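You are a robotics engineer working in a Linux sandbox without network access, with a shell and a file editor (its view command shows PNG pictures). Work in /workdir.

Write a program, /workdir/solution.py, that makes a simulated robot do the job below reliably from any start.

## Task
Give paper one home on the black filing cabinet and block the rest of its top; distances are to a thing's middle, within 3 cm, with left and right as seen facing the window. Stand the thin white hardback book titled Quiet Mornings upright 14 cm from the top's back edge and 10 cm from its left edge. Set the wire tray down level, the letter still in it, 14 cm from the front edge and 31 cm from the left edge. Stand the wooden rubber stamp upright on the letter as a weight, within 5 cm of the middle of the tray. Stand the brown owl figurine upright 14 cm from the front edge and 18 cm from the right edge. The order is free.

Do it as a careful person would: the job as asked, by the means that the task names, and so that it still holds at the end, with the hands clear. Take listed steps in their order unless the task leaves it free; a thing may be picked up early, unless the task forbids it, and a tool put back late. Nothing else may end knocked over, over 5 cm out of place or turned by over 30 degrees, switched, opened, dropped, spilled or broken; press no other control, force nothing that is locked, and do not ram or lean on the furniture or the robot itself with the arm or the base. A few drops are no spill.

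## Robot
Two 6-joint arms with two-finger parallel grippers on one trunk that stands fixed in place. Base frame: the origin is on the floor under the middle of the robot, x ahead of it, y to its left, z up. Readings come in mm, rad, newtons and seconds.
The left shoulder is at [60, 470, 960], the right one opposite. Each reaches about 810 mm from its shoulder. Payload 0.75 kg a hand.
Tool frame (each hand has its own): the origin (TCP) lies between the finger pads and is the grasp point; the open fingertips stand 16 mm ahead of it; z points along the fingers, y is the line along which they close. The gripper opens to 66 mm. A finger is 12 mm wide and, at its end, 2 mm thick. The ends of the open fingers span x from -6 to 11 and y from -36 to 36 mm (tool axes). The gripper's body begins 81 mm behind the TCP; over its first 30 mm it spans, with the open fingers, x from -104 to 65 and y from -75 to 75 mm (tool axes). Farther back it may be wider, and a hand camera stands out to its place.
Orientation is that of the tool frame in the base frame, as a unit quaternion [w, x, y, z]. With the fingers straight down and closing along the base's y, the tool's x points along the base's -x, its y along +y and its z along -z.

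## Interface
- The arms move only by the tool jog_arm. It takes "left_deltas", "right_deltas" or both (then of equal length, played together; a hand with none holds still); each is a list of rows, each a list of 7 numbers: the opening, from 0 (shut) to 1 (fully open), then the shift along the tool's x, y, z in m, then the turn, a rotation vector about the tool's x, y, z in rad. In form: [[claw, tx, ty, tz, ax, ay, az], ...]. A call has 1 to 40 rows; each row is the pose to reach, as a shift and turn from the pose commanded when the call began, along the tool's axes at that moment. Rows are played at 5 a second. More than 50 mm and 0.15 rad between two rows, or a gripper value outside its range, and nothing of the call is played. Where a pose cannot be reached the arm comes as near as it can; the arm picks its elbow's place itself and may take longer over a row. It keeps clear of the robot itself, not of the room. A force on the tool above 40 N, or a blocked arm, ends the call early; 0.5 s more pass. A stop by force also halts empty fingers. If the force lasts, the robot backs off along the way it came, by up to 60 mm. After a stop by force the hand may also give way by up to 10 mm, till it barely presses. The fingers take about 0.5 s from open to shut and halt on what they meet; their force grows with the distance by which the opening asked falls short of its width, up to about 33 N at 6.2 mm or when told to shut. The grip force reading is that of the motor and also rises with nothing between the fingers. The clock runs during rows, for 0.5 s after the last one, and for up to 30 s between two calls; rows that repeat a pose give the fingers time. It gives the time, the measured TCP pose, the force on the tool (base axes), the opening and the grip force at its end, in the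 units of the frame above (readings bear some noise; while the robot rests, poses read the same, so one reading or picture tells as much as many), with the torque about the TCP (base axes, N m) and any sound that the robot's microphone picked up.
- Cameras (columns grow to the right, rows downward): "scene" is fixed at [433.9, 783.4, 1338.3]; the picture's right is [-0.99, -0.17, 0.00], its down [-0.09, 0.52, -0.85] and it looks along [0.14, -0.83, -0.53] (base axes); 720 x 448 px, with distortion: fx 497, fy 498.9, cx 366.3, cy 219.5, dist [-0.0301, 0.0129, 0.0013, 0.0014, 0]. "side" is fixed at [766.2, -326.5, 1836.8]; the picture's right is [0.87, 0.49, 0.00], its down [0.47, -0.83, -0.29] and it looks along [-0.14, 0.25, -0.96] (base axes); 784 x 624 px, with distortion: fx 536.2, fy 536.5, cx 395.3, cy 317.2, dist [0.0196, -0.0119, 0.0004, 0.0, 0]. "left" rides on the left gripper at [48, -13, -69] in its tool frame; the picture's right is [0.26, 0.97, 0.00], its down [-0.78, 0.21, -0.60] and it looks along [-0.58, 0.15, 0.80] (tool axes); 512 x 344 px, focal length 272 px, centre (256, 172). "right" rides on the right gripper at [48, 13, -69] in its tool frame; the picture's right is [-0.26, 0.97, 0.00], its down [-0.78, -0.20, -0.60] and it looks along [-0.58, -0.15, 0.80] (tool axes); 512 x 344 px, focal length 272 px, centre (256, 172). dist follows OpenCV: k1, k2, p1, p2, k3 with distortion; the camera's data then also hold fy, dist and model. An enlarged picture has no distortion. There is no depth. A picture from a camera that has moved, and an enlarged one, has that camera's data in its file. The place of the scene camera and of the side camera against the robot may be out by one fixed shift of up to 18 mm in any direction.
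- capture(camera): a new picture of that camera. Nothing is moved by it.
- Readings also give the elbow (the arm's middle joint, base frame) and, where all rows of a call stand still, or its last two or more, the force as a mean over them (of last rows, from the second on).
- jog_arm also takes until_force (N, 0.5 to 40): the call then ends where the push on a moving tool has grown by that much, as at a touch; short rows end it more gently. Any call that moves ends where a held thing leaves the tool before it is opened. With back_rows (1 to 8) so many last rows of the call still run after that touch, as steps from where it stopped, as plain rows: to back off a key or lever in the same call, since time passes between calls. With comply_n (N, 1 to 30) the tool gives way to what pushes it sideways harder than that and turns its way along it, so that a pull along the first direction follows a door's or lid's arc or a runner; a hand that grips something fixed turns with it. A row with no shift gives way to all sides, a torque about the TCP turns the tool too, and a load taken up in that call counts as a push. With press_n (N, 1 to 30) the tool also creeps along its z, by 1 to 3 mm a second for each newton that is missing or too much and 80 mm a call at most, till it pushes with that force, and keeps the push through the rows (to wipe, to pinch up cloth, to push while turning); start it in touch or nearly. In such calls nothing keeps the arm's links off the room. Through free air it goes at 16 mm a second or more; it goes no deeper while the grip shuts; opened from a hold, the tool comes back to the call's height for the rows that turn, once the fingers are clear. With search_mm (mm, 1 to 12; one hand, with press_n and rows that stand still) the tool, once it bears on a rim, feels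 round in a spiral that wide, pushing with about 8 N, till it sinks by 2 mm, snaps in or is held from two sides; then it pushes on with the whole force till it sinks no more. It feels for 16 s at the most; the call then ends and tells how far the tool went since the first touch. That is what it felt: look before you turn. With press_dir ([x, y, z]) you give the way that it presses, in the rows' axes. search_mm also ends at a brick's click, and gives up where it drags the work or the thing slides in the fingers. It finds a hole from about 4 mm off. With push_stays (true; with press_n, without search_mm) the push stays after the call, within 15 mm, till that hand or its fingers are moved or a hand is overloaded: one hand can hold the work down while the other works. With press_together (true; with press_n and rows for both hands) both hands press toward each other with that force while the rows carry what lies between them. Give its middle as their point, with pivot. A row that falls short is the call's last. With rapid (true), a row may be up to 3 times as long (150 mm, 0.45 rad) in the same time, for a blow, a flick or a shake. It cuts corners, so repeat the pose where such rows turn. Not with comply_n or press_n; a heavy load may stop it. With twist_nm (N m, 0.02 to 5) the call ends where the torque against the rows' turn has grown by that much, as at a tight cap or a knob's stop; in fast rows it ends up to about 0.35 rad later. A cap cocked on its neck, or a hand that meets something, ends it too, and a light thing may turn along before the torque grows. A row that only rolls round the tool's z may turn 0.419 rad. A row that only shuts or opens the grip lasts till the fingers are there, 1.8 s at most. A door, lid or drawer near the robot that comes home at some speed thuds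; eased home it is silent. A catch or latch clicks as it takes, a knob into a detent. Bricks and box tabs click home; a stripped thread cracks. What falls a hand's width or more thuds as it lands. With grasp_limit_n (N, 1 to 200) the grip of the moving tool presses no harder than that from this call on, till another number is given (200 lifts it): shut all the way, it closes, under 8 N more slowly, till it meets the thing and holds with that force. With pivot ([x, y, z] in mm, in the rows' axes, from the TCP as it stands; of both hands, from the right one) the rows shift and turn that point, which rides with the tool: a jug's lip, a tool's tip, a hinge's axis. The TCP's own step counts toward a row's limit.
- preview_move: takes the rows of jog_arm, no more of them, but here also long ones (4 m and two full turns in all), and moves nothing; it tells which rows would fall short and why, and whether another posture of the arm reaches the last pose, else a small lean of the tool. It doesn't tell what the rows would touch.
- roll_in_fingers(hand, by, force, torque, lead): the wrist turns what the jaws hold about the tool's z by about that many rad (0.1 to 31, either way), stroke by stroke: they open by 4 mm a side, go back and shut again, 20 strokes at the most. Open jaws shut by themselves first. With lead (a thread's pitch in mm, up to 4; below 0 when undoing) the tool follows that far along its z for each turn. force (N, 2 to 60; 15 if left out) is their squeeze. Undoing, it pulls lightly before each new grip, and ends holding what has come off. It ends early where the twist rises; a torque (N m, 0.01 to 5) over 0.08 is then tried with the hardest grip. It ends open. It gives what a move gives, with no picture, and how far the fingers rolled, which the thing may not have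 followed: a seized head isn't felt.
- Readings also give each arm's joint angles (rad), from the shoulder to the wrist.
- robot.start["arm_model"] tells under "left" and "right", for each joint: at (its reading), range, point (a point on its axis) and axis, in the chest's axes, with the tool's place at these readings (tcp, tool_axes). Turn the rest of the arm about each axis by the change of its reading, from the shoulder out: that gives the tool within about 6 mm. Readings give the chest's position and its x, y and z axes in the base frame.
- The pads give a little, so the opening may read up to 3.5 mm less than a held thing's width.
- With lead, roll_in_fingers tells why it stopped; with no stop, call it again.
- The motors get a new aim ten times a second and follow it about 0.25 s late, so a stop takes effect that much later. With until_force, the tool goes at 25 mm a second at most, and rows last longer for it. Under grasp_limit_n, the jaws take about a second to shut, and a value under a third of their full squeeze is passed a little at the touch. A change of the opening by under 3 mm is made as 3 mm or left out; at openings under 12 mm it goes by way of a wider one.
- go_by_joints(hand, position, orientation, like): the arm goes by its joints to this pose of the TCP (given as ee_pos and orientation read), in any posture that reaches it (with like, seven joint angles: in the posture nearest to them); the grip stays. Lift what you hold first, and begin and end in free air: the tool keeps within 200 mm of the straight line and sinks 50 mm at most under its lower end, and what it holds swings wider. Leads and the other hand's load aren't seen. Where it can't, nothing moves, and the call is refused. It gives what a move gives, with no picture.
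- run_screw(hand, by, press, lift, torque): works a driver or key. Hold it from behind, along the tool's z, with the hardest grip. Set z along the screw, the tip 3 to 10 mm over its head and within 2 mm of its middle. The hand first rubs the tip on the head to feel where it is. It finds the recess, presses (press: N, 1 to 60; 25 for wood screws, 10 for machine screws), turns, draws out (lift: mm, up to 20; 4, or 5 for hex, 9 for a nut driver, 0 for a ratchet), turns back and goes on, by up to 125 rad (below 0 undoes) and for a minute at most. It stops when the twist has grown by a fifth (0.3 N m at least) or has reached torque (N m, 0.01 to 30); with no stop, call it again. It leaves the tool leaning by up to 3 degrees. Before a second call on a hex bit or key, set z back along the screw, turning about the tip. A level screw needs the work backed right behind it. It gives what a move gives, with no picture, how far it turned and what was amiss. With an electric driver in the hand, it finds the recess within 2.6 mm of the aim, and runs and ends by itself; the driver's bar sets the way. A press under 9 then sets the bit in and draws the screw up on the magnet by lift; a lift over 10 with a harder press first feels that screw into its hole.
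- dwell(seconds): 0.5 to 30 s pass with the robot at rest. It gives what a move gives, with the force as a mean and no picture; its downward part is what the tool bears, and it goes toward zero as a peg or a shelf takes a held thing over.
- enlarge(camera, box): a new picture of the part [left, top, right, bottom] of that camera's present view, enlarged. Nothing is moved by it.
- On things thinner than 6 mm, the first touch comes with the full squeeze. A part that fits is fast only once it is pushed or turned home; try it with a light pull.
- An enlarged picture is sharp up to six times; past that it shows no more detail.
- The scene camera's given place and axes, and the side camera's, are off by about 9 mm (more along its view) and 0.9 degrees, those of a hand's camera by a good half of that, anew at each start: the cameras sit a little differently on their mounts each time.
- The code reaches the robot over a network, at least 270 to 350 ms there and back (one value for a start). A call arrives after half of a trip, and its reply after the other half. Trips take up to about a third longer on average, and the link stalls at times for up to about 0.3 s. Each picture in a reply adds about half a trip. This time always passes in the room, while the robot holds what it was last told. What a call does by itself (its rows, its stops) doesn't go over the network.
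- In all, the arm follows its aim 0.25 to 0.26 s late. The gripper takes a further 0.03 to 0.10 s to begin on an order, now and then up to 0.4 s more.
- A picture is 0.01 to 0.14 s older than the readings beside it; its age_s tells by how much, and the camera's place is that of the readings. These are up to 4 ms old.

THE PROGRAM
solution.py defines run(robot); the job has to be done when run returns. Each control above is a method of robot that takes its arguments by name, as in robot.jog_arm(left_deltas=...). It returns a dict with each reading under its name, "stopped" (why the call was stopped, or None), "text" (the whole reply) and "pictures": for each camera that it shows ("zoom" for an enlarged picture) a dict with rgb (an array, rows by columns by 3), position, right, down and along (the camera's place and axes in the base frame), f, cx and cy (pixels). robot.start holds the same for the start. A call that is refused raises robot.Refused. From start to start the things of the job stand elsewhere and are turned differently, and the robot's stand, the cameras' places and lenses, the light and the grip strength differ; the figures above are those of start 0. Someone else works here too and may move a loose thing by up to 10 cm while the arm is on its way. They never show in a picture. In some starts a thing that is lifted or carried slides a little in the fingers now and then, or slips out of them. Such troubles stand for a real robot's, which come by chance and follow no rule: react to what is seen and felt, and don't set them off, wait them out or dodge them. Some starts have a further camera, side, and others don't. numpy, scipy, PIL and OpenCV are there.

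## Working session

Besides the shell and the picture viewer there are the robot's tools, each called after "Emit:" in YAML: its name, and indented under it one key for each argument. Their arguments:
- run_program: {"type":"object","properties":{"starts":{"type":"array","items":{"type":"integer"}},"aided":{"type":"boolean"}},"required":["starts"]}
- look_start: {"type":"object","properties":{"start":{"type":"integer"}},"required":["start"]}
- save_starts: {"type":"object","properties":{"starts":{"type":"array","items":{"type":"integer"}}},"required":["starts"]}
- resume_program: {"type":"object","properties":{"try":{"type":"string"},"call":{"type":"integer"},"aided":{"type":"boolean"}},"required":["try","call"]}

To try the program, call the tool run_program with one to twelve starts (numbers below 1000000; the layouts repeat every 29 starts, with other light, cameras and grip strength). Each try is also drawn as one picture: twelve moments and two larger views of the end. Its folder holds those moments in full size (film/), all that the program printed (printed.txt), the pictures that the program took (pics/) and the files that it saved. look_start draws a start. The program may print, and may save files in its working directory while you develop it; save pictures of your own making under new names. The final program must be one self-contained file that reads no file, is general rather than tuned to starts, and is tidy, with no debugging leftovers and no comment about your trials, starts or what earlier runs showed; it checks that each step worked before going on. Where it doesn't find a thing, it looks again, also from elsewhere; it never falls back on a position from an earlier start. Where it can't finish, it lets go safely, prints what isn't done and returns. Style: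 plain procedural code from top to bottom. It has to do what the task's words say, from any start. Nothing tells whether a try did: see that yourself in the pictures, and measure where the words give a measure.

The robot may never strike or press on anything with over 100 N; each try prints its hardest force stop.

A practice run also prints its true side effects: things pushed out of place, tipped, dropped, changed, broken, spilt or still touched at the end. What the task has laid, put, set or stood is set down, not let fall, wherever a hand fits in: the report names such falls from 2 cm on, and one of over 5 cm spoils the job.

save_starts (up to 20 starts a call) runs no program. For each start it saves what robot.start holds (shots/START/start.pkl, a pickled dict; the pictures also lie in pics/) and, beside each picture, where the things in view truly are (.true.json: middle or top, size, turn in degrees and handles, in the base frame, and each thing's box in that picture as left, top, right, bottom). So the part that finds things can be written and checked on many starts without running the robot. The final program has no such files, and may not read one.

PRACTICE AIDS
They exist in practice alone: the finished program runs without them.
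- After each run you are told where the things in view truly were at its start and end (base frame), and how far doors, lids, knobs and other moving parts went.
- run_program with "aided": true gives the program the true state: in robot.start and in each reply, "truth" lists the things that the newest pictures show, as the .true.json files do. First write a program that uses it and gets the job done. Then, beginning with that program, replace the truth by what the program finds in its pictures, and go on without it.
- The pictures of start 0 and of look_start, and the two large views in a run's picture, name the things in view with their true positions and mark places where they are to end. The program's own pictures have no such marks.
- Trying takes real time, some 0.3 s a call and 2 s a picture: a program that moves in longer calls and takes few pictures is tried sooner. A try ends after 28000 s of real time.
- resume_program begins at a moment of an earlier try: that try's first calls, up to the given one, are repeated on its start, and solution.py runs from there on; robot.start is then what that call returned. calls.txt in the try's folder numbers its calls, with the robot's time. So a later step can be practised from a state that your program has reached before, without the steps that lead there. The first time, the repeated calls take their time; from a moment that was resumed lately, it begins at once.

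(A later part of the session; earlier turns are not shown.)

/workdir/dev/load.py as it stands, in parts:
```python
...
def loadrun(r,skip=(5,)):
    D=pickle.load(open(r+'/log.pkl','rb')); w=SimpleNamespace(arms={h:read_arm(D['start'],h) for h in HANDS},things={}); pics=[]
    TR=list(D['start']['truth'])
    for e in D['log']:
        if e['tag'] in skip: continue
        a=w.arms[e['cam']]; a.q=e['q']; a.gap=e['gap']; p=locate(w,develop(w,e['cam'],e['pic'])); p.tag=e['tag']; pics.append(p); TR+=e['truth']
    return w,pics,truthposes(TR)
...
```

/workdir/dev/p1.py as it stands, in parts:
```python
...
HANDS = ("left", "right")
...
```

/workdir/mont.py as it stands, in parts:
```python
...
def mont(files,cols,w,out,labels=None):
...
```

```bash
cd /workdir; cat dev/p1.py; echo ------; cat dev/p2.py
```

```text
from types import SimpleNamespace

import cv2
import numpy as np
from scipy.spatial import ConvexHull
from scipy.spatial.transform import Rotation

# Lengths are in mm, angles in rad, and a pose is a 4 x 4 matrix in the base frame.
HANDS = ("left", "right")
JOINTS = [0, 1, 3, 4, 5, 6]  # the readings' third joint is a fixed dummy
UP = np.array([0.0, 0.0, 1.0])
FULL_OPENING = 66.0
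JOINT_LAG = np.array([0.003, 0.016, 0.005, 0.003, 0.003, 0.002])  # friction keeps a joint this far behind its aim
# What the readings may be out by: six joint offsets, the sag of three joints, the camera's turn and shift on its mount.
ERROR_SPREAD = np.array([0.015] * 3 + [0.05] * 3 + [0.002, 0.003, 0.006] + [0.012] * 3 + [6.0] * 3)


class Trouble(Exception):
    """A step did not work."""


# ---------------------------------------------------------------- poses and kinematics

def pose(position=(0, 0, 0), turn=(0, 0, 0)):
    T = np.eye(4)
    T[:3, :3] = cv2.Rodrigues(np.array(turn, float))[0]
    T[:3, 3] = position
    return T


def turn_of(T):
    return Rotation.from_matrix(T[:3, :3]).as_rotvec()


def yaw_of(T):
    return np.arctan2(T[1, 0], T[0, 0])


def apply(T, points):
    return np.asarray(points, float) @ T[:3, :3].T + T[:3, 3]


def inv(T):
    return np.linalg.inv(T)


def length(v):
    return np.linalg.norm(v, axis=-1)


def wrap(angle):
    return (angle + np.pi) % (2 * np.pi) - np.pi


def blend(A, B, part):
    """The pose that lies this part of the way from A to B."""
    T = pose(turn=part * turn_of(B @ inv(A))) @ A
    T[:3, 3] = A[:3, 3] + part * (B[:3, 3] - A[:3, 3])
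    return T


def given_camera(picture):
    """A camera's pose as the robot gives it: x right, y down, z along."""
    axes = np.transpose([picture["right"], picture["down"], picture["along"]])
    return pose(picture["position"], Rotation.from_matrix(axes).as_rotvec())


def read_arm(start, hand):
    """The arm's joint axes and tool pose in the base frame, at the start's joint readings."""
    model = start["arm_model"][hand]
    chest = pose(start["chest position"], Rotation.from_matrix(np.transpose(start["chest axes"])).as_rotvec())
    axes = np.array(model["axis"])[JOINTS] @ chest[:3, :3].T
    tool = chest @ pose(model["tcp"], Rotation.from_matrix(np.transpose(model["tool_axes"])).as_rotvec())
    return SimpleNamespace(
        at=np.array(model["at"])[JOINTS], limits=np.array(model["range"])[JOINTS],
        points=apply(chest, np.array(model["point"])[JOINTS]), axes=axes / length(axes)[:, None],
        tool=tool, mount=inv(tool) @ given_camera(start["pictures"][hand]), errors=np.zeros(len(ERROR_SPREAD)),
        opening=FULL_OPENING, side=np.zeros(6), holds=None)


def forward(arm, q):
    """The tool's pose, and a point on each joint's axis and its direction, at joint angles q."""
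    T, points, axes = np.eye(4), [], []
    for point, axis, angle in zip(arm.points, arm.axes, q - arm.at):
        points.append(apply(T, point))
        axes.append(T[:3, :3] @ axis)
        step = pose(turn=axis * angle)
        step[:3, 3] = point - step[:3, :3] @ point
        T = T @ step
    return T @ arm.tool, np.array(points), np.array(axes)


def gravity_load(arm, q):
    """Rough torques (N m) of the arm's own weight on the shoulder, elbow and wrist."""
    tool, points, axes = forward(arm, q)
    middles = np.array([points[1] + points[2], points[2] + points[4], points[4] + tool[:3, 3]]) / 2
    return np.array([axes[j] @ np.cross(np.sum(middles[k:] - points[j], axis=0), -0.008 * UP)
                     for k, j in enumerate((1, 2, 4))])


def true_angles(arm, q, load):
    angles = q + arm.errors[:6]
    angles[[1, 2, 4]] += arm.errors[6:9] * load
    return angles


def true_tool(arm, q=None):
    """Where the tool really is when the joints read q (by default, now)."""
    q = arm.q if q is None else q
    return forward(arm, true_angles(arm, q, gravity_load(arm, q)))[0]


# ---------------------------------------------------------------- motion

def note(w, reply):
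    """Keep the readings of a reply."""
    for hand, arm in w.arms.items():
        arm.q = np.array(reply[hand + "_joint angles"])[JOINTS]
        arm.gap = reply[hand + "_opening"]
        arm.force = np.array(reply[hand + "_wrist_force"])
    return reply["stopped"]


def play(w, paths, **options):
    """Run the arms through equally long lists of joint angles, leading each joint by its lag."""
    aims = {}
    for hand, path in paths.items():
        arm = w.arms[hand]
        sides = [arm.side]
        for step in np.diff([arm.q, *path], axis=0):
            sides.append(np.clip(sides[-1] + step / 0.0015, -1, 1))
        aims[hand] = [forward(arm, q + side * JOINT_LAG)[0] for q, side in zip([arm.q, *path], sides)]
        arm.side = sides[-1]
    rows = {hand: [poses[0]] for hand, poses in aims.items()}
    for k in range(1, len(path) + 1):
        steps = [inv(poses[k - 1]) @ poses[k] for poses in aims.values()]
        parts = int(max(max(length(T[:3, 3]) / 48, length(turn_of(T)) / 0.14) for T in steps)) + 1
        for hand, poses in aims.items():
            rows[hand] += [blend(poses[k - 1], poses[k], (i + 1) / parts) for i in range(parts)]
    for first in range(0, len(rows[hand]) - 1, 40):
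        deltas = {}
        for hand, poses in rows.items():
            steps = [inv(poses[first]) @ T for T in poses[first + 1:first + 41]]
            claw = w.arms[hand].opening / FULL_OPENING
            deltas[hand + "_deltas"] = [[claw, *(T[:3, 3] / 1000).tolist(), *turn_of(T).tolist()] for T in steps]
        stopped = note(w, w.robot.jog_arm(**deltas, **options))
        if stopped:
            return stopped
    return None


def eased(count):
    part = np.arange(1, count + 1) / count
    return part * part * (3 - 2 * part)


def swing(w, goals):
    """Move the arms by their joints to the given joint angles."""
    count = int(max(np.max(np.abs(q - w.arms[hand].q) / [0.04, 0.04, 0.06, 0.09, 0.09, 0.09]) for hand, q in goals.items())) + 3
    return play(w, {hand: [w.arms[hand].q + part * (q - w.arms[hand].q) for part in eased(count)] for hand, q in goals.items()})
------


# ---------------------------------------------------------------- shapes

def block(half_x, half_y, bottom, top):
    return np.array([(i * half_x, j * half_y, z) for i in (-1, 1) for j in (-1, 1) for z in (bottom, top)], float)


def turned(profile):
    """The corners of a round body, from its (radius, height) profile."""
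    angles = np.arange(24) * np.pi / 12
    return np.array([(r * np.cos(a), r * np.sin(a), z) for r, z in profile for a in angles])


def spread_along(a, b, spacing):
    """Points spread over a line, each with the stretch of the line that it stands for."""
    count = max(1, round(length(b - a) / spacing))
    return [(a + (k + 0.5) / count * (b - a), (b - a) / count) for k in range(count)]


def solid(pieces, channel, spacing, hidden_below=-np.inf):
    """A shape of convex pieces that stands out by being higher in this channel of a picture."""
    samples, planes = [], []
    for corners in pieces:
        hull = ConvexHull(corners)
        planes.append(np.unique(hull.equations.round(5), axis=0))
        for face, neighbours in enumerate(hull.neighbors):
            for other in neighbours[neighbours > face]:
                normals = hull.equations[[face, other], :3]
                a, b = corners[np.intersect1d(hull.simplices[face], hull.simplices[other])]
                if normals[0] @ normals[1] < 0.9999 and min(a[2], b[2]) > hidden_below:
                    samples += [(point, step, *normals) for point, step in spread_along(a, b, spacing)]
    points, steps, first, second = np.transpose(samples, (1, 0, 2))
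    return SimpleNamespace(points=points, steps=steps, faces=(first, second), planes=planes, channel=channel)


def wirework(lines, spacing):
    """A shape of thin bright wires."""
    samples = [sample for a, b in np.array(lines, float) for sample in spread_along(a, b, spacing)]
    points, steps = np.transpose(samples, (1, 0, 2))
    return SimpleNamespace(points=points, steps=steps, faces=None, planes=[], channel="light")


def fingers(gap):
    """The ends of the two fingers in the tool frame."""
    return solid([np.array([(x, side * (gap / 2 + y), z) for x, y, z in FINGER]) for side in (-1, 1)], "dark", 2.5, -28)


FINGER = [(8, 0, 16), (-5, 0, 16), (8, 2, 16), (-5, 2, 16), (18, 0, -30), (-18, 0, -30), (18, 20, -30), (-18, 20, -30)]
TOP_HEIGHT, TOP_DEPTH, TOP_WIDTH = 780.0, 510.0, 790.0
BOOK_DEPTH, BOOK_THICKNESS, BOOK_HEIGHT = 160.0, 22.0, 246.0
TRAY_X, TRAY_Y, RIM_HEIGHT, TRAY_FLOOR = 122.0, 172.5, 75.0, 4.5  # to the middle of the wires; the front is open
KNOB_HEIGHT, KNOB_RADIUS = 63.0, 15.0
OWL_HEAD_HEIGHT = 80.0
SHAPES = {
    "cabinet": solid([block(TOP_DEPTH / 2, TOP_WIDTH / 2, -300, -2)], "dark", 12, -100),
    "book": solid([block(BOOK_DEPTH / 2, BOOK_THICKNESS / 2, 0, BOOK_HEIGHT)], "light", 6),
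    "letter": solid([block(108, 139.7, -0.2, 0)], "light", 8),
    "tray": wirework(
        [[(-TRAY_X + 10, y, z), (TRAY_X - 10, y, z)] for y in (-TRAY_Y, TRAY_Y) for z in (TRAY_FLOOR, RIM_HEIGHT)]
        + [[(x, -TRAY_Y + 10, z), (x, TRAY_Y - 10, z)]
           for x, z in ((TRAY_X, RIM_HEIGHT), (TRAY_X, TRAY_FLOOR), (-TRAY_X, TRAY_FLOOR))]
        + [[(x, y, 12), (x, y, RIM_HEIGHT - 8)] for x in (-TRAY_X, -40, 40) for y in (-TRAY_Y, TRAY_Y)], 8),
    "stamp": solid([block(31, 15, 1, 20), turned([(9, 20), (6.5, 50)]),
                    turned([(KNOB_RADIUS * np.sin(a), KNOB_HEIGHT + KNOB_RADIUS * np.cos(a))
                            for a in np.linspace(0.2, 2.7, 9)])], "warm", 4),
    "owl": solid([turned([(26, 0), (26, 7), (19.5, 10)]), turned([(19.5, 10), (30, 36), (27.5, 59), (22.5, 68)]),
                  turned([(22.5, 68), (24.3, 81), (15, 91), (5, 94)])], "warm", 4),
}


# ---------------------------------------------------------------- pictures

def develop(w, hand, picture):
    """Prepare a hand camera's picture for measuring."""
    arm = w.arms[hand]
    red, green, blue = cv2.split(cv2.GaussianBlur(np.float32(picture["rgb"]), (0, 0), 0.7))
    light = (red + green + blue) / 3 + 12
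    return SimpleNamespace(
        hand=hand, q=arm.q, load=gravity_load(arm, arm.q), fingers=fingers(arm.gap), rgb=picture["rgb"],
        mount=inv(forward(arm, arm.q)[0]) @ given_camera(picture), shake=np.zeros(6), edges={},
        f=picture["f"], centre=np.array([picture["cx"], picture["cy"]]) - 0.5, size=np.array(light.shape[::-1]),
        channels={"light": light, "dark": -light, "warm": (red + 12) / (blue + 12)})


def locate(w, pic):
    """Set a picture's tool and camera pose from the arm's calibration, and mask the fingers in it."""
    arm = w.arms[pic.hand]
    pic.tool, pic.points, pic.axes = forward(arm, true_angles(arm, pic.q, pic.load))
    pic.camera = pic.tool @ pic.mount @ pose(arm.errors[12:] + pic.shake[3:], arm.errors[9:12] + pic.shake[:3])
    pic.clear = np.zeros(pic.size[::-1], np.uint8)
    pic.clear[3:-3, 3:-3] = 1
    for side in (-1, 1):
        points = pic.fingers.points[side * pic.fingers.points[:, 1] > 0]
        longer = points + (points - points[points[:, 2].argmax()]) * 0.45
        hull = cv2.convexHull(np.int32(pixels(pic, apply(pic.tool, np.vstack([points, longer])))))
        cv2.fillConvexPoly(pic.clear, hull, 0)
        cv2.polylines(pic.clear, [hull], True, 0, 9)
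    return pic


def pixels(pic, points):
    seen = (points - pic.camera[:3, 3]) @ pic.camera[:3, :3]
    return pic.centre + pic.f * seen[..., :2] / np.maximum(seen[..., 2:], 1.0)


def look_up(image, spots, *layer):
    """An image's values at these pixels; those outside it take the value of its border."""
    return image[(*layer, np.clip(spots[..., 1] + 0.5, 0, image.shape[-2] - 1).astype(int),
                  np.clip(spots[..., 0] + 0.5, 0, image.shape[-1] - 1).astype(int))]


def behind(shape, eye, points):
    """Which points the shape hides from the eye; all in the shape's own frame."""
    hidden = np.zeros(len(points), bool)
    for planes in shape.planes:
        height = planes[:, :3] @ eye + planes[:, 3] + 0.6
        rate = (points - eye) @ planes[:, :3].T
        cut = -height / np.where(np.abs(rate) < 1e-9, 1e-9, rate)
        enter, leave = np.where(rate < 0, cut, 0).max(1), np.where(rate >= 0, cut, 1).min(1)
        hidden |= enter < leave
    return hidden


def outline(shape, T, pic, blockers=()):
    """The visible outline of a shape at pose T: points, inward normals in the picture, and lengths in pixels."""
    eye = apply(inv(T), pic.camera[:3, 3])
    points, steps = shape.points, shape.steps
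    inward = np.cross(steps, points - eye)
    if shape.faces:
        facing = [np.sum(normals * (eye - points), axis=1) > 0 for normals in shape.faces]
        chosen = np.flatnonzero(facing[0] != facing[1])
        chosen = chosen[~behind(shape, eye, points[chosen])]
        away = np.where(facing[0][:, None], shape.faces[0], shape.faces[1])
        back = np.cross(away, steps) * np.sign(np.sum(np.cross(away, steps) * (away - shape.faces[0] - shape.faces[1]), axis=1))[:, None]
        inward = inward * np.sign(np.sum(inward * -back, axis=1))[:, None]
        points, steps, inward = points[chosen], steps[chosen], inward[chosen]
    points, steps, inward = apply(T, points), steps @ T[:3, :3].T, inward @ T[:3, :3].T
    keep = (points - pic.camera[:3, 3]) @ pic.camera[:3, 2] > 20
    for other, place in blockers:
        keep &= ~behind(other, apply(inv(place), pic.camera[:3, 3]), apply(inv(place), points))
    points, steps, normals = points[keep], steps[keep], inward[keep] @ pic.camera[:3, :2]
    spans = length(pixels(pic, points + steps / 2) - pixels(pic, points - steps / 2))
    return points, normals / (length(normals)[:, None] + 1e-9), spans


def edge_maps(pic, channel, slack):
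    """For 16 directions, how near each pixel is to an edge at which the channel rises that way."""
    if (channel, slack) not in pic.edges:
        image = pic.channels[channel]
        image = cv2.GaussianBlur(np.sign(image) * np.log(np.abs(image)), (0, 0), 1.0)
        dx, dy = cv2.Sobel(image, cv2.CV_32F, 1, 0) / 8, cv2.Sobel(image, cv2.CV_32F, 0, 1) / 8
        strength, angle = np.minimum(np.hypot(dx, dy) / 0.06, 1) ** 2 * pic.clear, np.arctan2(dy, dx)
        maps = []
        for k in range(16):
            near = np.float32(strength * np.clip((np.cos(angle - k * np.pi / 8) - 0.85) / 0.11, 0, 1))
            near = cv2.GaussianBlur(cv2.dilate(near, np.ones((slack, slack))), (0, 0), slack / 3)
            maps.append((near - 0.7 * cv2.blur(near, (61, 61))) * pic.clear)
        pic.edges[channel, slack] = np.array(maps)
    return pic.edges[channel, slack]


def match(pic, shape, T, moves, slack, blockers=()):
    """For each move (in the base frame) of the shape from T: its outline's length on edges, and its length in view."""
    points, normals, spans = outline(shape, T, pic, blockers)
    stride = max(1, int(len(spans) * 6 / (np.minimum(spans, 8).sum() + 1)), len(spans) // 70)
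    points, normals, spans = points[::stride], normals[::stride], np.float32(np.minimum(spans[::stride] * stride, 12))
    lens = np.array([[pic.f, 0, pic.centre[0], 0], [0, pic.f, pic.centre[1], 0], [0, 0, 1, 0]]) @ inv(pic.camera)
    seen = np.float32(lens @ moves) @ np.float32(np.vstack([points.T, np.ones(len(points))]))
    spots = np.moveaxis(seen[:, :2] / np.maximum(seen[:, 2:], 1), 1, 2)
    directions = np.round(np.arctan2(normals[:, 1], normals[:, 0]) * 8 / np.pi).astype(int) % 16
    return look_up(edge_maps(pic, shape.channel, slack), spots, directions) @ spans, look_up(pic.clear, spots) @ spans


def measure(pic, shape, T, reach, blockers=()):
    """Find the edges within reach (pixels) of a shape's outline."""
    points, normals, spans = outline(shape, T, pic, blockers)
    spots = pixels(pic, points)
    keep = look_up(pic.clear, spots) > 0
    points, normals, spans, spots = points[keep], normals[keep], np.minimum(spans[keep], 8), spots[keep]
    found, shifts, contrast = np.zeros(len(points), bool), np.zeros(len(points)), np.zeros(len(points))
    if len(points):
        distance = np.median(length(points - pic.camera[:3, 3]))
        half = 2 if shape.faces else max(4, round(9 * pic.f / distance))  # half the edge's or wire's width, in half pixels
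        offsets = np.arange(-2 * reach - half - 1, 2 * reach + half + 2) / 2
        line = spots[:, None] + offsets[:, None] * normals[:, None]
        across = normals[:, None, ::-1] * [1, -1]
        profile = np.mean([cv2.remap(pic.channels[shape.channel], np.float32(line + k * across), None, cv2.INTER_LINEAR,
                                     borderMode=cv2.BORDER_REPLICATE) for k in (-1.5, 0, 1.5)], axis=0)
        before, middle, after = profile[:, :-2 * half], profile[:, half:-half], profile[:, 2 * half:]
        rise = after - before if shape.faces else middle - (before + after) / 2 - np.abs(after - before) / 4
        offsets, rows = offsets[half:-half], np.arange(len(points))
        best = np.clip(np.argmax(rise * np.exp(-0.5 * (offsets / reach) ** 2), axis=1), 1, len(offsets) - 2)
        low, peak, high = rise[rows, best - 1], rise[rows, best], rise[rows, best + 1]
        contrast = peak / np.abs(middle[rows, best])
        found = (peak >= np.maximum(low, high)) & (contrast > 0.07)
        shifts = offsets[best] + 0.25 * (low - high) / np.minimum(low - 2 * peak + high, -1e-9)
    return SimpleNamespace(
        points=apply(inv(T), points[found]), spots=(spots + shifts[:, None] * normals)[found], normals=normals[found],
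        weights=(spans / 8 * np.minimum(contrast / 0.25, 1))[found],
        in_view=spans.sum(), on_edge=spans[found & (np.abs(shifts) < 1.5 + reach / 4)].sum())


def misfit(pic, marks, T):
    """How far (pixels) the marks lie off the outline, and how that changes with a small turn and shift of the shape."""
    points = apply(T, marks.points)
    seen = apply(inv(pic.camera), points)
    slope = np.column_stack([marks.normals, -np.sum(marks.normals * seen[:, :2], axis=1) / seen[:, 2]])
    slope = (slope * pic.f / seen[:, 2:]) @ pic.camera[:3, :3].T
    return np.sum((pixels(pic, points) - marks.spots) * marks.normals, axis=1), np.hstack([np.cross(points, slope), slope])


def screws(axes, points):
    """As columns, the motions (turn, shift of the origin) of turning about these axes through these points."""
    return np.hstack([axes, np.cross(points, axes)]).T


def slides(axes):
    return np.hstack([np.zeros_like(axes), axes]).T
```

```bash
cd /workdir; cat dev/load.py; echo ------; cat dev/t1.py; echo -----; cat dev/gt.py; echo ----; cat dev/exp3.py; cat mont.py
```

```text
import pickle,glob,sys,time; sys.path.append('..')
from mont import mont
for f in ('p1.py','p2.py','p3.py'):
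    try: exec(compile(open('/workdir/dev/'+f).read(),f,'exec'))
    except FileNotFoundError: pass
np.set_printoptions(precision=2,suppress=True,linewidth=170)
def truthd(L): return {t['name']+('_t' if 'top' in t else ''):t for t in L}
def truthposes(L):
    T=truthd(L); o={}
    for n,k,dy in (('book','hardback book',90),('tray','wire letter tray',90),('stamp','rubber stamp',0),('owl','owl figurine',0)):
        if k in T: o[n]=pose([*T[k]['centre'][:2],T[k]['foot_top_z'][0] if T[k]['foot_top_z'][0]>781 else 780],[0,0,np.radians(T[k]['yaw']+dy)])
    if 'filing cabinet top_t' in T: o['cabinet']=pose(T['filing cabinet top_t']['top'])
    if 'letter' in T:
        c=np.array(T['letter']['own_corners']); d=c[1]-c[0]+c[2]-c[3]; o['letter']=pose(c.mean(0)+[0,0,.3],[0,0,np.arctan2(d[1],d[0])])
    return o
def loadrun(r,skip=(5,)):
    D=pickle.load(open(r+'/log.pkl','rb')); w=SimpleNamespace(arms={h:read_arm(D['start'],h) for h in HANDS},things={}); pics=[]
    TR=list(D['start']['truth'])
    for e in D['log']:
        if e['tag'] in skip: continue
        a=w.arms[e['cam']]; a.q=e['q']; a.gap=e['gap']; p=locate(w,develop(w,e['cam'],e['pic'])); p.tag=e['tag']; pics.append(p); TR+=e['truth']
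    return w,pics,truthposes(TR)
def overlay(pic,items,s=1,mask=False):
    im=cv2.resize(pic.rgb[...,::-1].copy(),None,fx=s,fy=s,interpolation=cv2.INTER_CUBIC)
    if mask: im[cv2.resize(pic.clear,None,fx=s,fy=s)==0]//=2; im[cv2.resize(pic.clear,None,fx=s,fy=s)==0]+=np.uint8([40,0,40])
    for sh,T in items:
        P,N,S=outline(sh,T,pic)
        for u,n in zip(pixels(pic,P),N):
            if np.abs(u).max()<3000:
                a=(u+.5)*s-.5; cv2.circle(im,tuple(np.int32(a*16).tolist()),11,(0,255,0),-1,cv2.LINE_AA,4)
                if mask: cv2.line(im,tuple(np.int32(a).tolist()),tuple(np.int32(a+n*4).tolist()),(0,0,255))
    return im
------
from load import *
w,pics,T=loadrun('../runs/007_start2',skip=())
ims=[overlay(p,[(p.fingers,p.tool)]+[(SHAPES[n],T[n]) for n in T],mask=True) for p in (pics[10],pics[11],pics[13],pics[17])]
mont(ims,2,640,'../view/a.png')
-----
from vis import *
import sys; sys.path.append('..')
from mont import mont
np.set_printoptions(precision=1,suppress=True,linewidth=160)
def fingermask(hand):
    m=np.zeros((344,512),np.uint8)
    for P in ([(0,88),(155,83),(152,110),(30,322),(0,322)],[(330,135),(345,130),(480,220),(480,322),(350,322),(327,150)]):
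        P=np.array(P)*512/480
        if hand=='right': P[:,0]=512-P[:,0]
        cv2.fillPoly(m,[P.astype(np.int32)],1)
    return cv2.dilate(m,np.ones((35,35)))>0
def traysegs():
    a,b,zt,zb=122,172.5,75,4.5
    S=[((-a,b,zt),(a,b,zt)),((-a,-b,zt),(a,-b,zt)),((a,-b,zt),(a,b,zt))]+rect(a,b,zb)
    return S
def model(T,t):
    "points, tangents, outward, kind: +1 inside bright, -1 inside dark, 0 ridge, 2 any"
    out=[]
    def add(S,c,yaw,kind,step,trim,cen=None):
        S=[(place(a,c,yaw),place(b,c,yaw)) for a,b in S]; P,D,_=sample(S,step,trim)
        cen=np.array(c,float) if cen is None else cen
        out.append((P,D,np.tile(cen,(len(P),1)),np.full(len(P),kind)))
    C=np.array(T['filing cabinet top_t']['top']); add(rect(255,395,-2),C,0,-1,10,15)
    tr=T['wire letter tray']; c=np.r_[tr['centre'][:2],780]; add(traysegs(),c,tr['yaw']+90,0,12,12)
    if 'letter' in T:
        L=np.array(T['letter']['corners']); add(loop(L),np.zeros(3),0,1,8,5,L.mean(0))
    else: add(rect(108,139.7,4.5),c+[-3,1,0],1,1,8,5)
    b=np.array(T['hardback book']['centre']); H=np.array([80,11,123.]); v=t-b; S=[]
    for ax in range(3):
        i,j=[k for k in range(3) if k!=ax]
        for si in(-1,1):
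            for sj in(-1,1):
                if (si*v[i]>H[i])!=(sj*v[j]>H[j]):
                    p=np.zeros(3);p[i]=si*H[i];p[j]=sj*H[j];e=np.eye(3)[ax]*H[ax]; S.append((p-e,p+e))
    add(S,b,0,1,8,3)
    n0=sum(len(o[0]) for o in out[:-1])
    P,D,O,K=[np.concatenate(x) for x in zip(*out)]
    d=P-t; lo=(b-H-3-t)/d; hi=(b+H+3-t)/d
    hid=(np.minimum(lo,hi).max(1)<np.minimum(np.maximum(lo,hi).min(1),1)); hid[n0:]=False
    return P[~hid],D[~hid],O[~hid],K[~hid]
def normals(p,R,t,P,D,O):
    u=project(p,R,t,P); d=project(p,R,t,P+D)-u; d/=np.linalg.norm(d,axis=1,keepdims=True)+1e-9
    n=np.c_[-d[:,1],d[:,0]]; s=np.sign(((project(p,R,t,P+(O-P)*0.02)-u)*n).sum(1)); return u,n*s[:,None]
def gray(p): return np.log(p['rgb'].astype(np.float32).mean(2)+12)
def coarse(p,mask,R,t,M,rng=9,step=0.75):
    P,D,O,K=M; g=cv2.GaussianBlur(gray(p),(0,0),1.2); gx=cv2.Sobel(g,5,1,0)/8; gy=cv2.Sobel(g,5,0,1)/8
    mag=np.hypot(gx,gy); ang=np.arctan2(gy,gx); maps=[]
    for k in range(16):
        r=np.minimum(mag/0.06,1)*np.clip((np.cos(ang-k*np.pi/8)-0.85)/0.12,0,1)
        r=cv2.GaussianBlur(cv2.dilate(r.astype(np.float32),np.ones((5,5))),(0,0),2); r=r-cv2.GaussianBlur(r,(0,0),20)*0.7; r[mask]=0; maps.append(np.pad(r,1))
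    maps=np.array(maps); u,n=normals(p,R,t,P,D,O); n[K==-1]*=-1
    kk=np.round(np.arctan2(n[:,1],n[:,0])/(np.pi/8)).astype(int)%16
    c=(P-t)@R; ok=c[:,2]>50; c=c[ok]; kk=kk[ok]
    a=np.radians(np.arange(-rng,rng+.01,step)); G=np.array(np.meshgrid(a,a,a)).reshape(3,-1).T
    Rs=Rot.from_rotvec(G).as_matrix().astype(np.float32); x=c.astype(np.float32)@Rs
    U=np.clip((x[...,0]/x[...,2]*p['f']+p['cx']+1).astype(int),0,513); V=np.clip((x[...,1]/x[...,2]*p['f']+p['cy']+1).astype(int),0,345)
    sc=maps[kk,V,U].sum(1); i=sc.argmax(); return R@Rs[i],sc[i]
def measure(p,g,mask,R,t,M,rng):
    P,D,O,K=M; u,n=normals(p,R,t,P,D,O); s=np.arange(-rng-2,rng+2.01,.5)
    ok=(u[:,0]>4)&(u[:,0]<g.shape[1]-5)&(u[:,1]>4)&(u[:,1]<g.shape[0]-5)&(((P-t)@R)[:,2]>20)
    ok[ok]&=~mask[u[ok,1].astype(int),u[ok,0].astype(int)]
    tn=np.c_[n[:,1],-n[:,0]]; pr=0
    for w in(-2,-1,0,1,2):
        x=u[:,None]+n[:,None]*s[None,:,None]+tn[:,None]*w; pr=pr+map_coordinates(g,[x[...,1],x[...,0]],order=1,mode='nearest')/5
    lg=np.log(pr+12); st=(pr[:,6:-2]-pr[:,2:-6])*K[:,None]; ri=pr[:,4:-4]-np.maximum(pr[:,8:],pr[:,:-8])
    r=np.where((K==0)[:,None],ri,st)/(pr.mean(1,keepdims=True)+12); ss=s[4:-4]
    i=np.clip((r*np.exp(-.5*(ss/rng)**2)).argmax(1),1,len(ss)-2); j=np.arange(len(u))
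    a,b,c=r[j,i-1],r[j,i],r[j,i+1]; ok&=(b>=a)&(b>=c)&(b>0.06)
    off=ss[i]+.5*np.clip(.5*(a-c)/np.minimum(a-2*b+c,-1e-9),-1,1)
    return P[ok],(u+n*off[:,None])[ok],n[ok],np.minimum(b[ok]/0.3,1)
def solve(e,T):
    p=e['pic']; R0,t0=camRt(p); mask=fingermask(e['cam']); M=model(T,t0)
    R,sc=coarse(p,mask,R0,t0,M); t=t0.copy(); g=cv2.GaussianBlur(p['rgb'].astype(np.float32).mean(2),(0,0),.7)
    for rng in(8,8,6,4,3,2,2):
        M=model(T,t); P,u,n,w=measure(p,g,mask,R,t,M,rng)
        f=lambda x:np.r_[((project(p,rv(x[:3])@R,t+x[3:],P)-u)*n).sum(1)*w,(t+x[3:]-t0)/20]
        s=least_squares(f,np.zeros(6),loss='cauchy',f_scale=rng/5,x_scale=[.003]*3+[1]*3); R=rv(s.x[:3])@R; t=t+s.x[3:]
    sd=np.sqrt(np.diag(np.linalg.inv(s.jac.T@s.jac)))*0.7
    return R,t,(np.abs(s.fun)<.6).sum(),len(P),sd,M
if __name__=='__main__':
  for run in sys.argv[1:]:
    D=pickle.load(open(f'../runs/{run}/log.pkl','rb')); T=truthd(D['start']['truth']); ims=[];G=[]
    for e in D['log']:
        R,t,ni,n,sd,M=solve(e,T); R0,t0=camRt(e['pic']); G.append((R,t,ni,n,sd))
        im=e['pic']['rgb'][...,::-1].copy()
        for u in project(e['pic'],R,t,M[0]): cv2.circle(im,(int(u[0]*16),int(u[1]*16)),10,(0,255,0),-1,cv2.LINE_AA,4)
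        ims.append(im)
    pickle.dump(G,open(f'../runs/{run}/gt.pkl','wb'))
    mont(ims[12:24],4,480,'../view/a.png')
    if run==sys.argv[1]:
      for h in HANDS:
        for e,(R,t,ni,n,sd) in zip(D['log'],G):
            R0,t0=camRt(e['pic'])
            if e['cam']==h: print(e['tag'],h,ni,n,np.degrees(logR(R@R0.T)),np.degrees(logR(R0.T@R)),t-t0,sd[3:].max().round(1))
----

import pickle
QS=[[0.6,0.1,1.2,0,1.7,0.2],[0.62,0.42,0.7,0,2.1,0.0],[0.55,0.2,0.8,0,1.7,-1.4],[0.65,0.2,0.8,0,1.3,-2.95],[0.4,-0.1,1.1,0,1.1,-2.95],
    [0.4,-0.25,1.3,-0.3,0.35,-2.7],[0.45,0.0,1.3,-0.3,0.9,-2.7],[0.7,0.0,1.5,-0.9,0.8,-2.2],[0.3,0.3,1.0,0.3,1.1,-2.95]]
def run(robot):
    w=SimpleNamespace(robot=robot,arms={h:read_arm(robot.start,h) for h in HANDS}); note(w,robot.start); log=[]
    swing(w,{h:a.q+[0,-0.1,-0.25,0,0.25,0] for h,a in w.arms.items()})
    for i,q in enumerate(QS):
        q=np.array(q); st=swing(w,{h:q for h in HANDS})
        if st: print(i,st)
        for h in HANDS:
            o=robot.capture(camera=h)
            log.append(dict(cam=h,tag=i,pic=dict(o['pictures'][h]),q=w.arms[h].q,want=q,gap=w.arms[h].gap,truth=o.get('truth')))
    pickle.dump(dict(start=robot.start,log=log),open('log.pkl','wb'))
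import sys,cv2,numpy as np
def mont(files,cols,w,out,labels=None):
    ims=[]
    for i,f in enumerate(files):
        im=cv2.imread(f) if isinstance(f,str) else f
        if im is None: im=np.zeros((100,160,3),np.uint8)
        h=int(im.shape[0]*w/im.shape[1]); im=cv2.resize(im,(w,h),interpolation=cv2.INTER_AREA if w<im.shape[1] else cv2.INTER_CUBIC)
        cv2.putText(im,labels[i] if labels else (f[-30:] if isinstance(f,str) else str(i)),(3,14),0,0.45,(0,255,255),1)
        ims.append(im)
    H=max(i.shape[0] for i in ims)
    ims=[np.pad(i,((0,H-i.shape[0]),(0,0),(0,0))) for i in ims]
    while len(ims)%cols: ims.append(np.zeros_like(ims[0]))
    cv2.imwrite(out,np.vstack([np.hstack(ims[i:i+cols]) for i in range(0,len(ims),cols)]))
if __name__=='__main__':
    mont(sys.argv[4:],int(sys.argv[2]),int(sys.argv[3]),sys.argv[1])
```

View /workdir/start0/pics/000_scene.png

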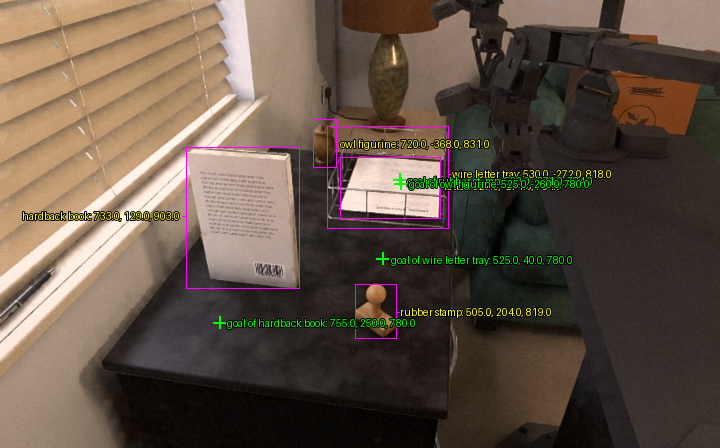

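```bash
cd /workdir/dev; cat > t0.py <<'E'
from load import *
w,pics,T=loadrun('../runs/007_start2')
mont([p.rgb[...,::-1].copy() for p in pics],4,400,'../view/a.png',[f'{p.hand}{p.tag}' for p in pics])
E
python t0.py
```

```text
(no output)
```

View /workdir/view/a.png

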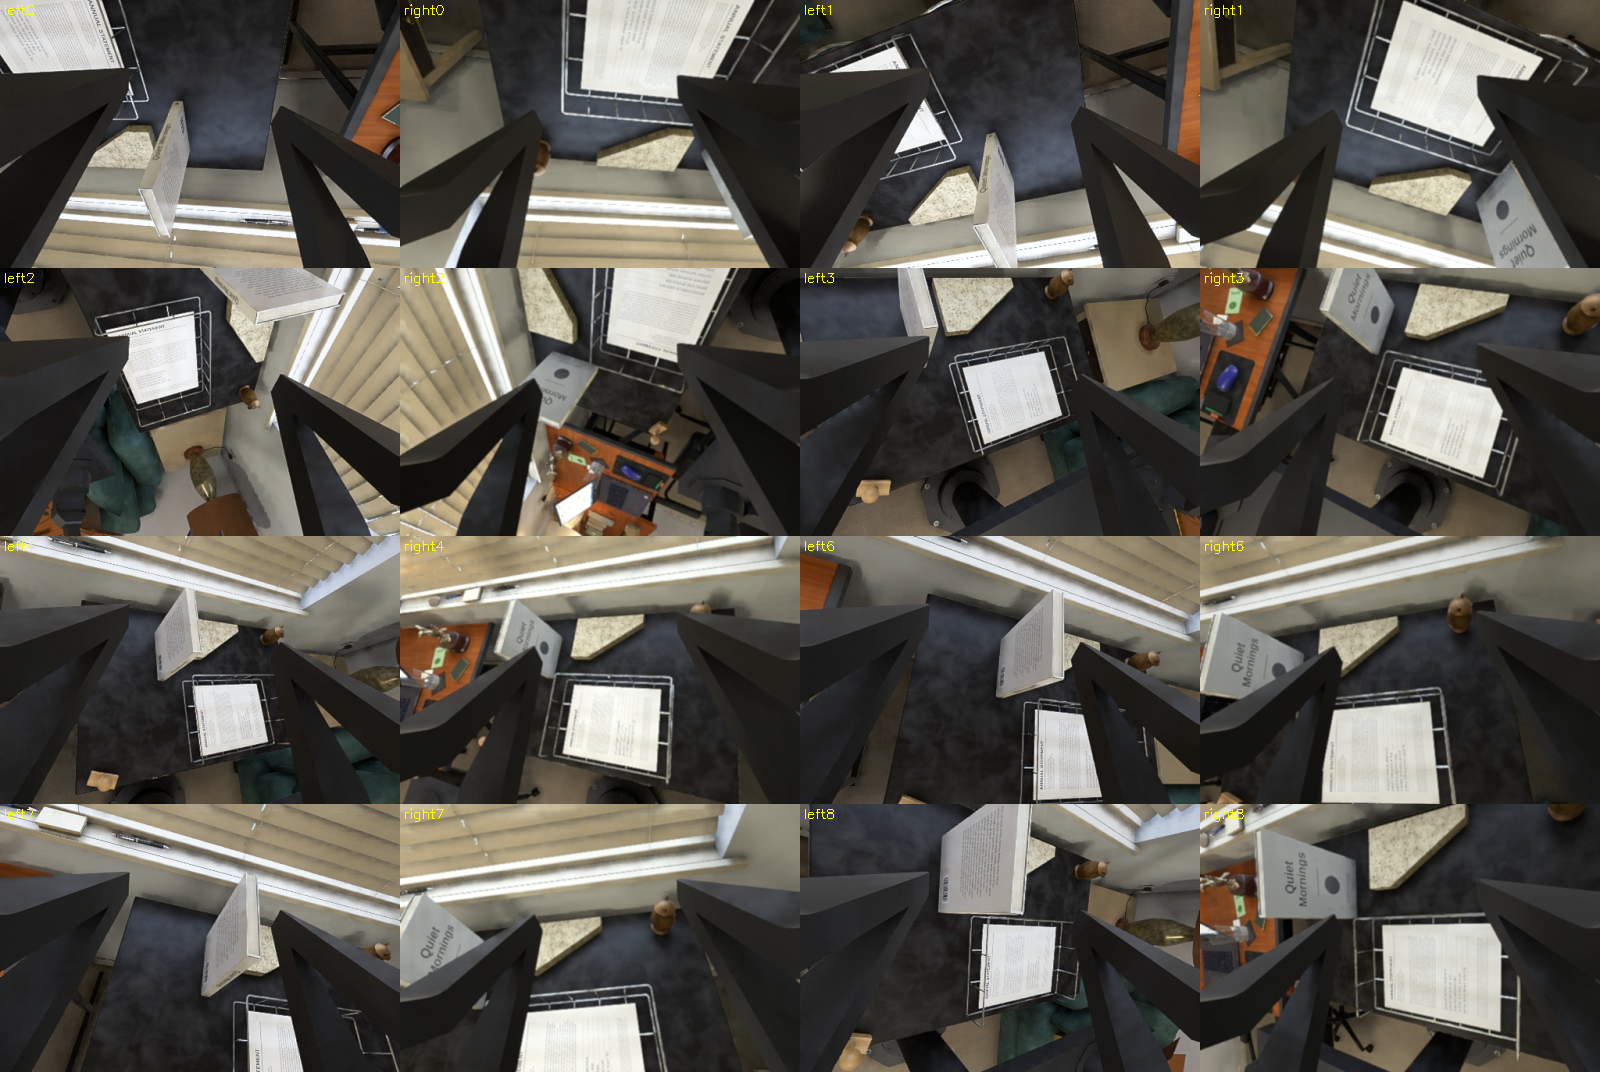

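```bash
cd /workdir/dev; cat > t0.py <<'E'
from load import *
ims=[]
for r in (2,11):
    w,pics,T=loadrun(f'../runs/007_start{r}')
    for h in HANDS:
        m=np.max([p.rgb for p in pics if p.hand==h],axis=0)[...,::-1]
        ims.append(np.uint8(255*(m/255.)**0.6))
mont(ims,2,800,'../view/a.png')
E
python t0.py
```

```text
(no output)
```

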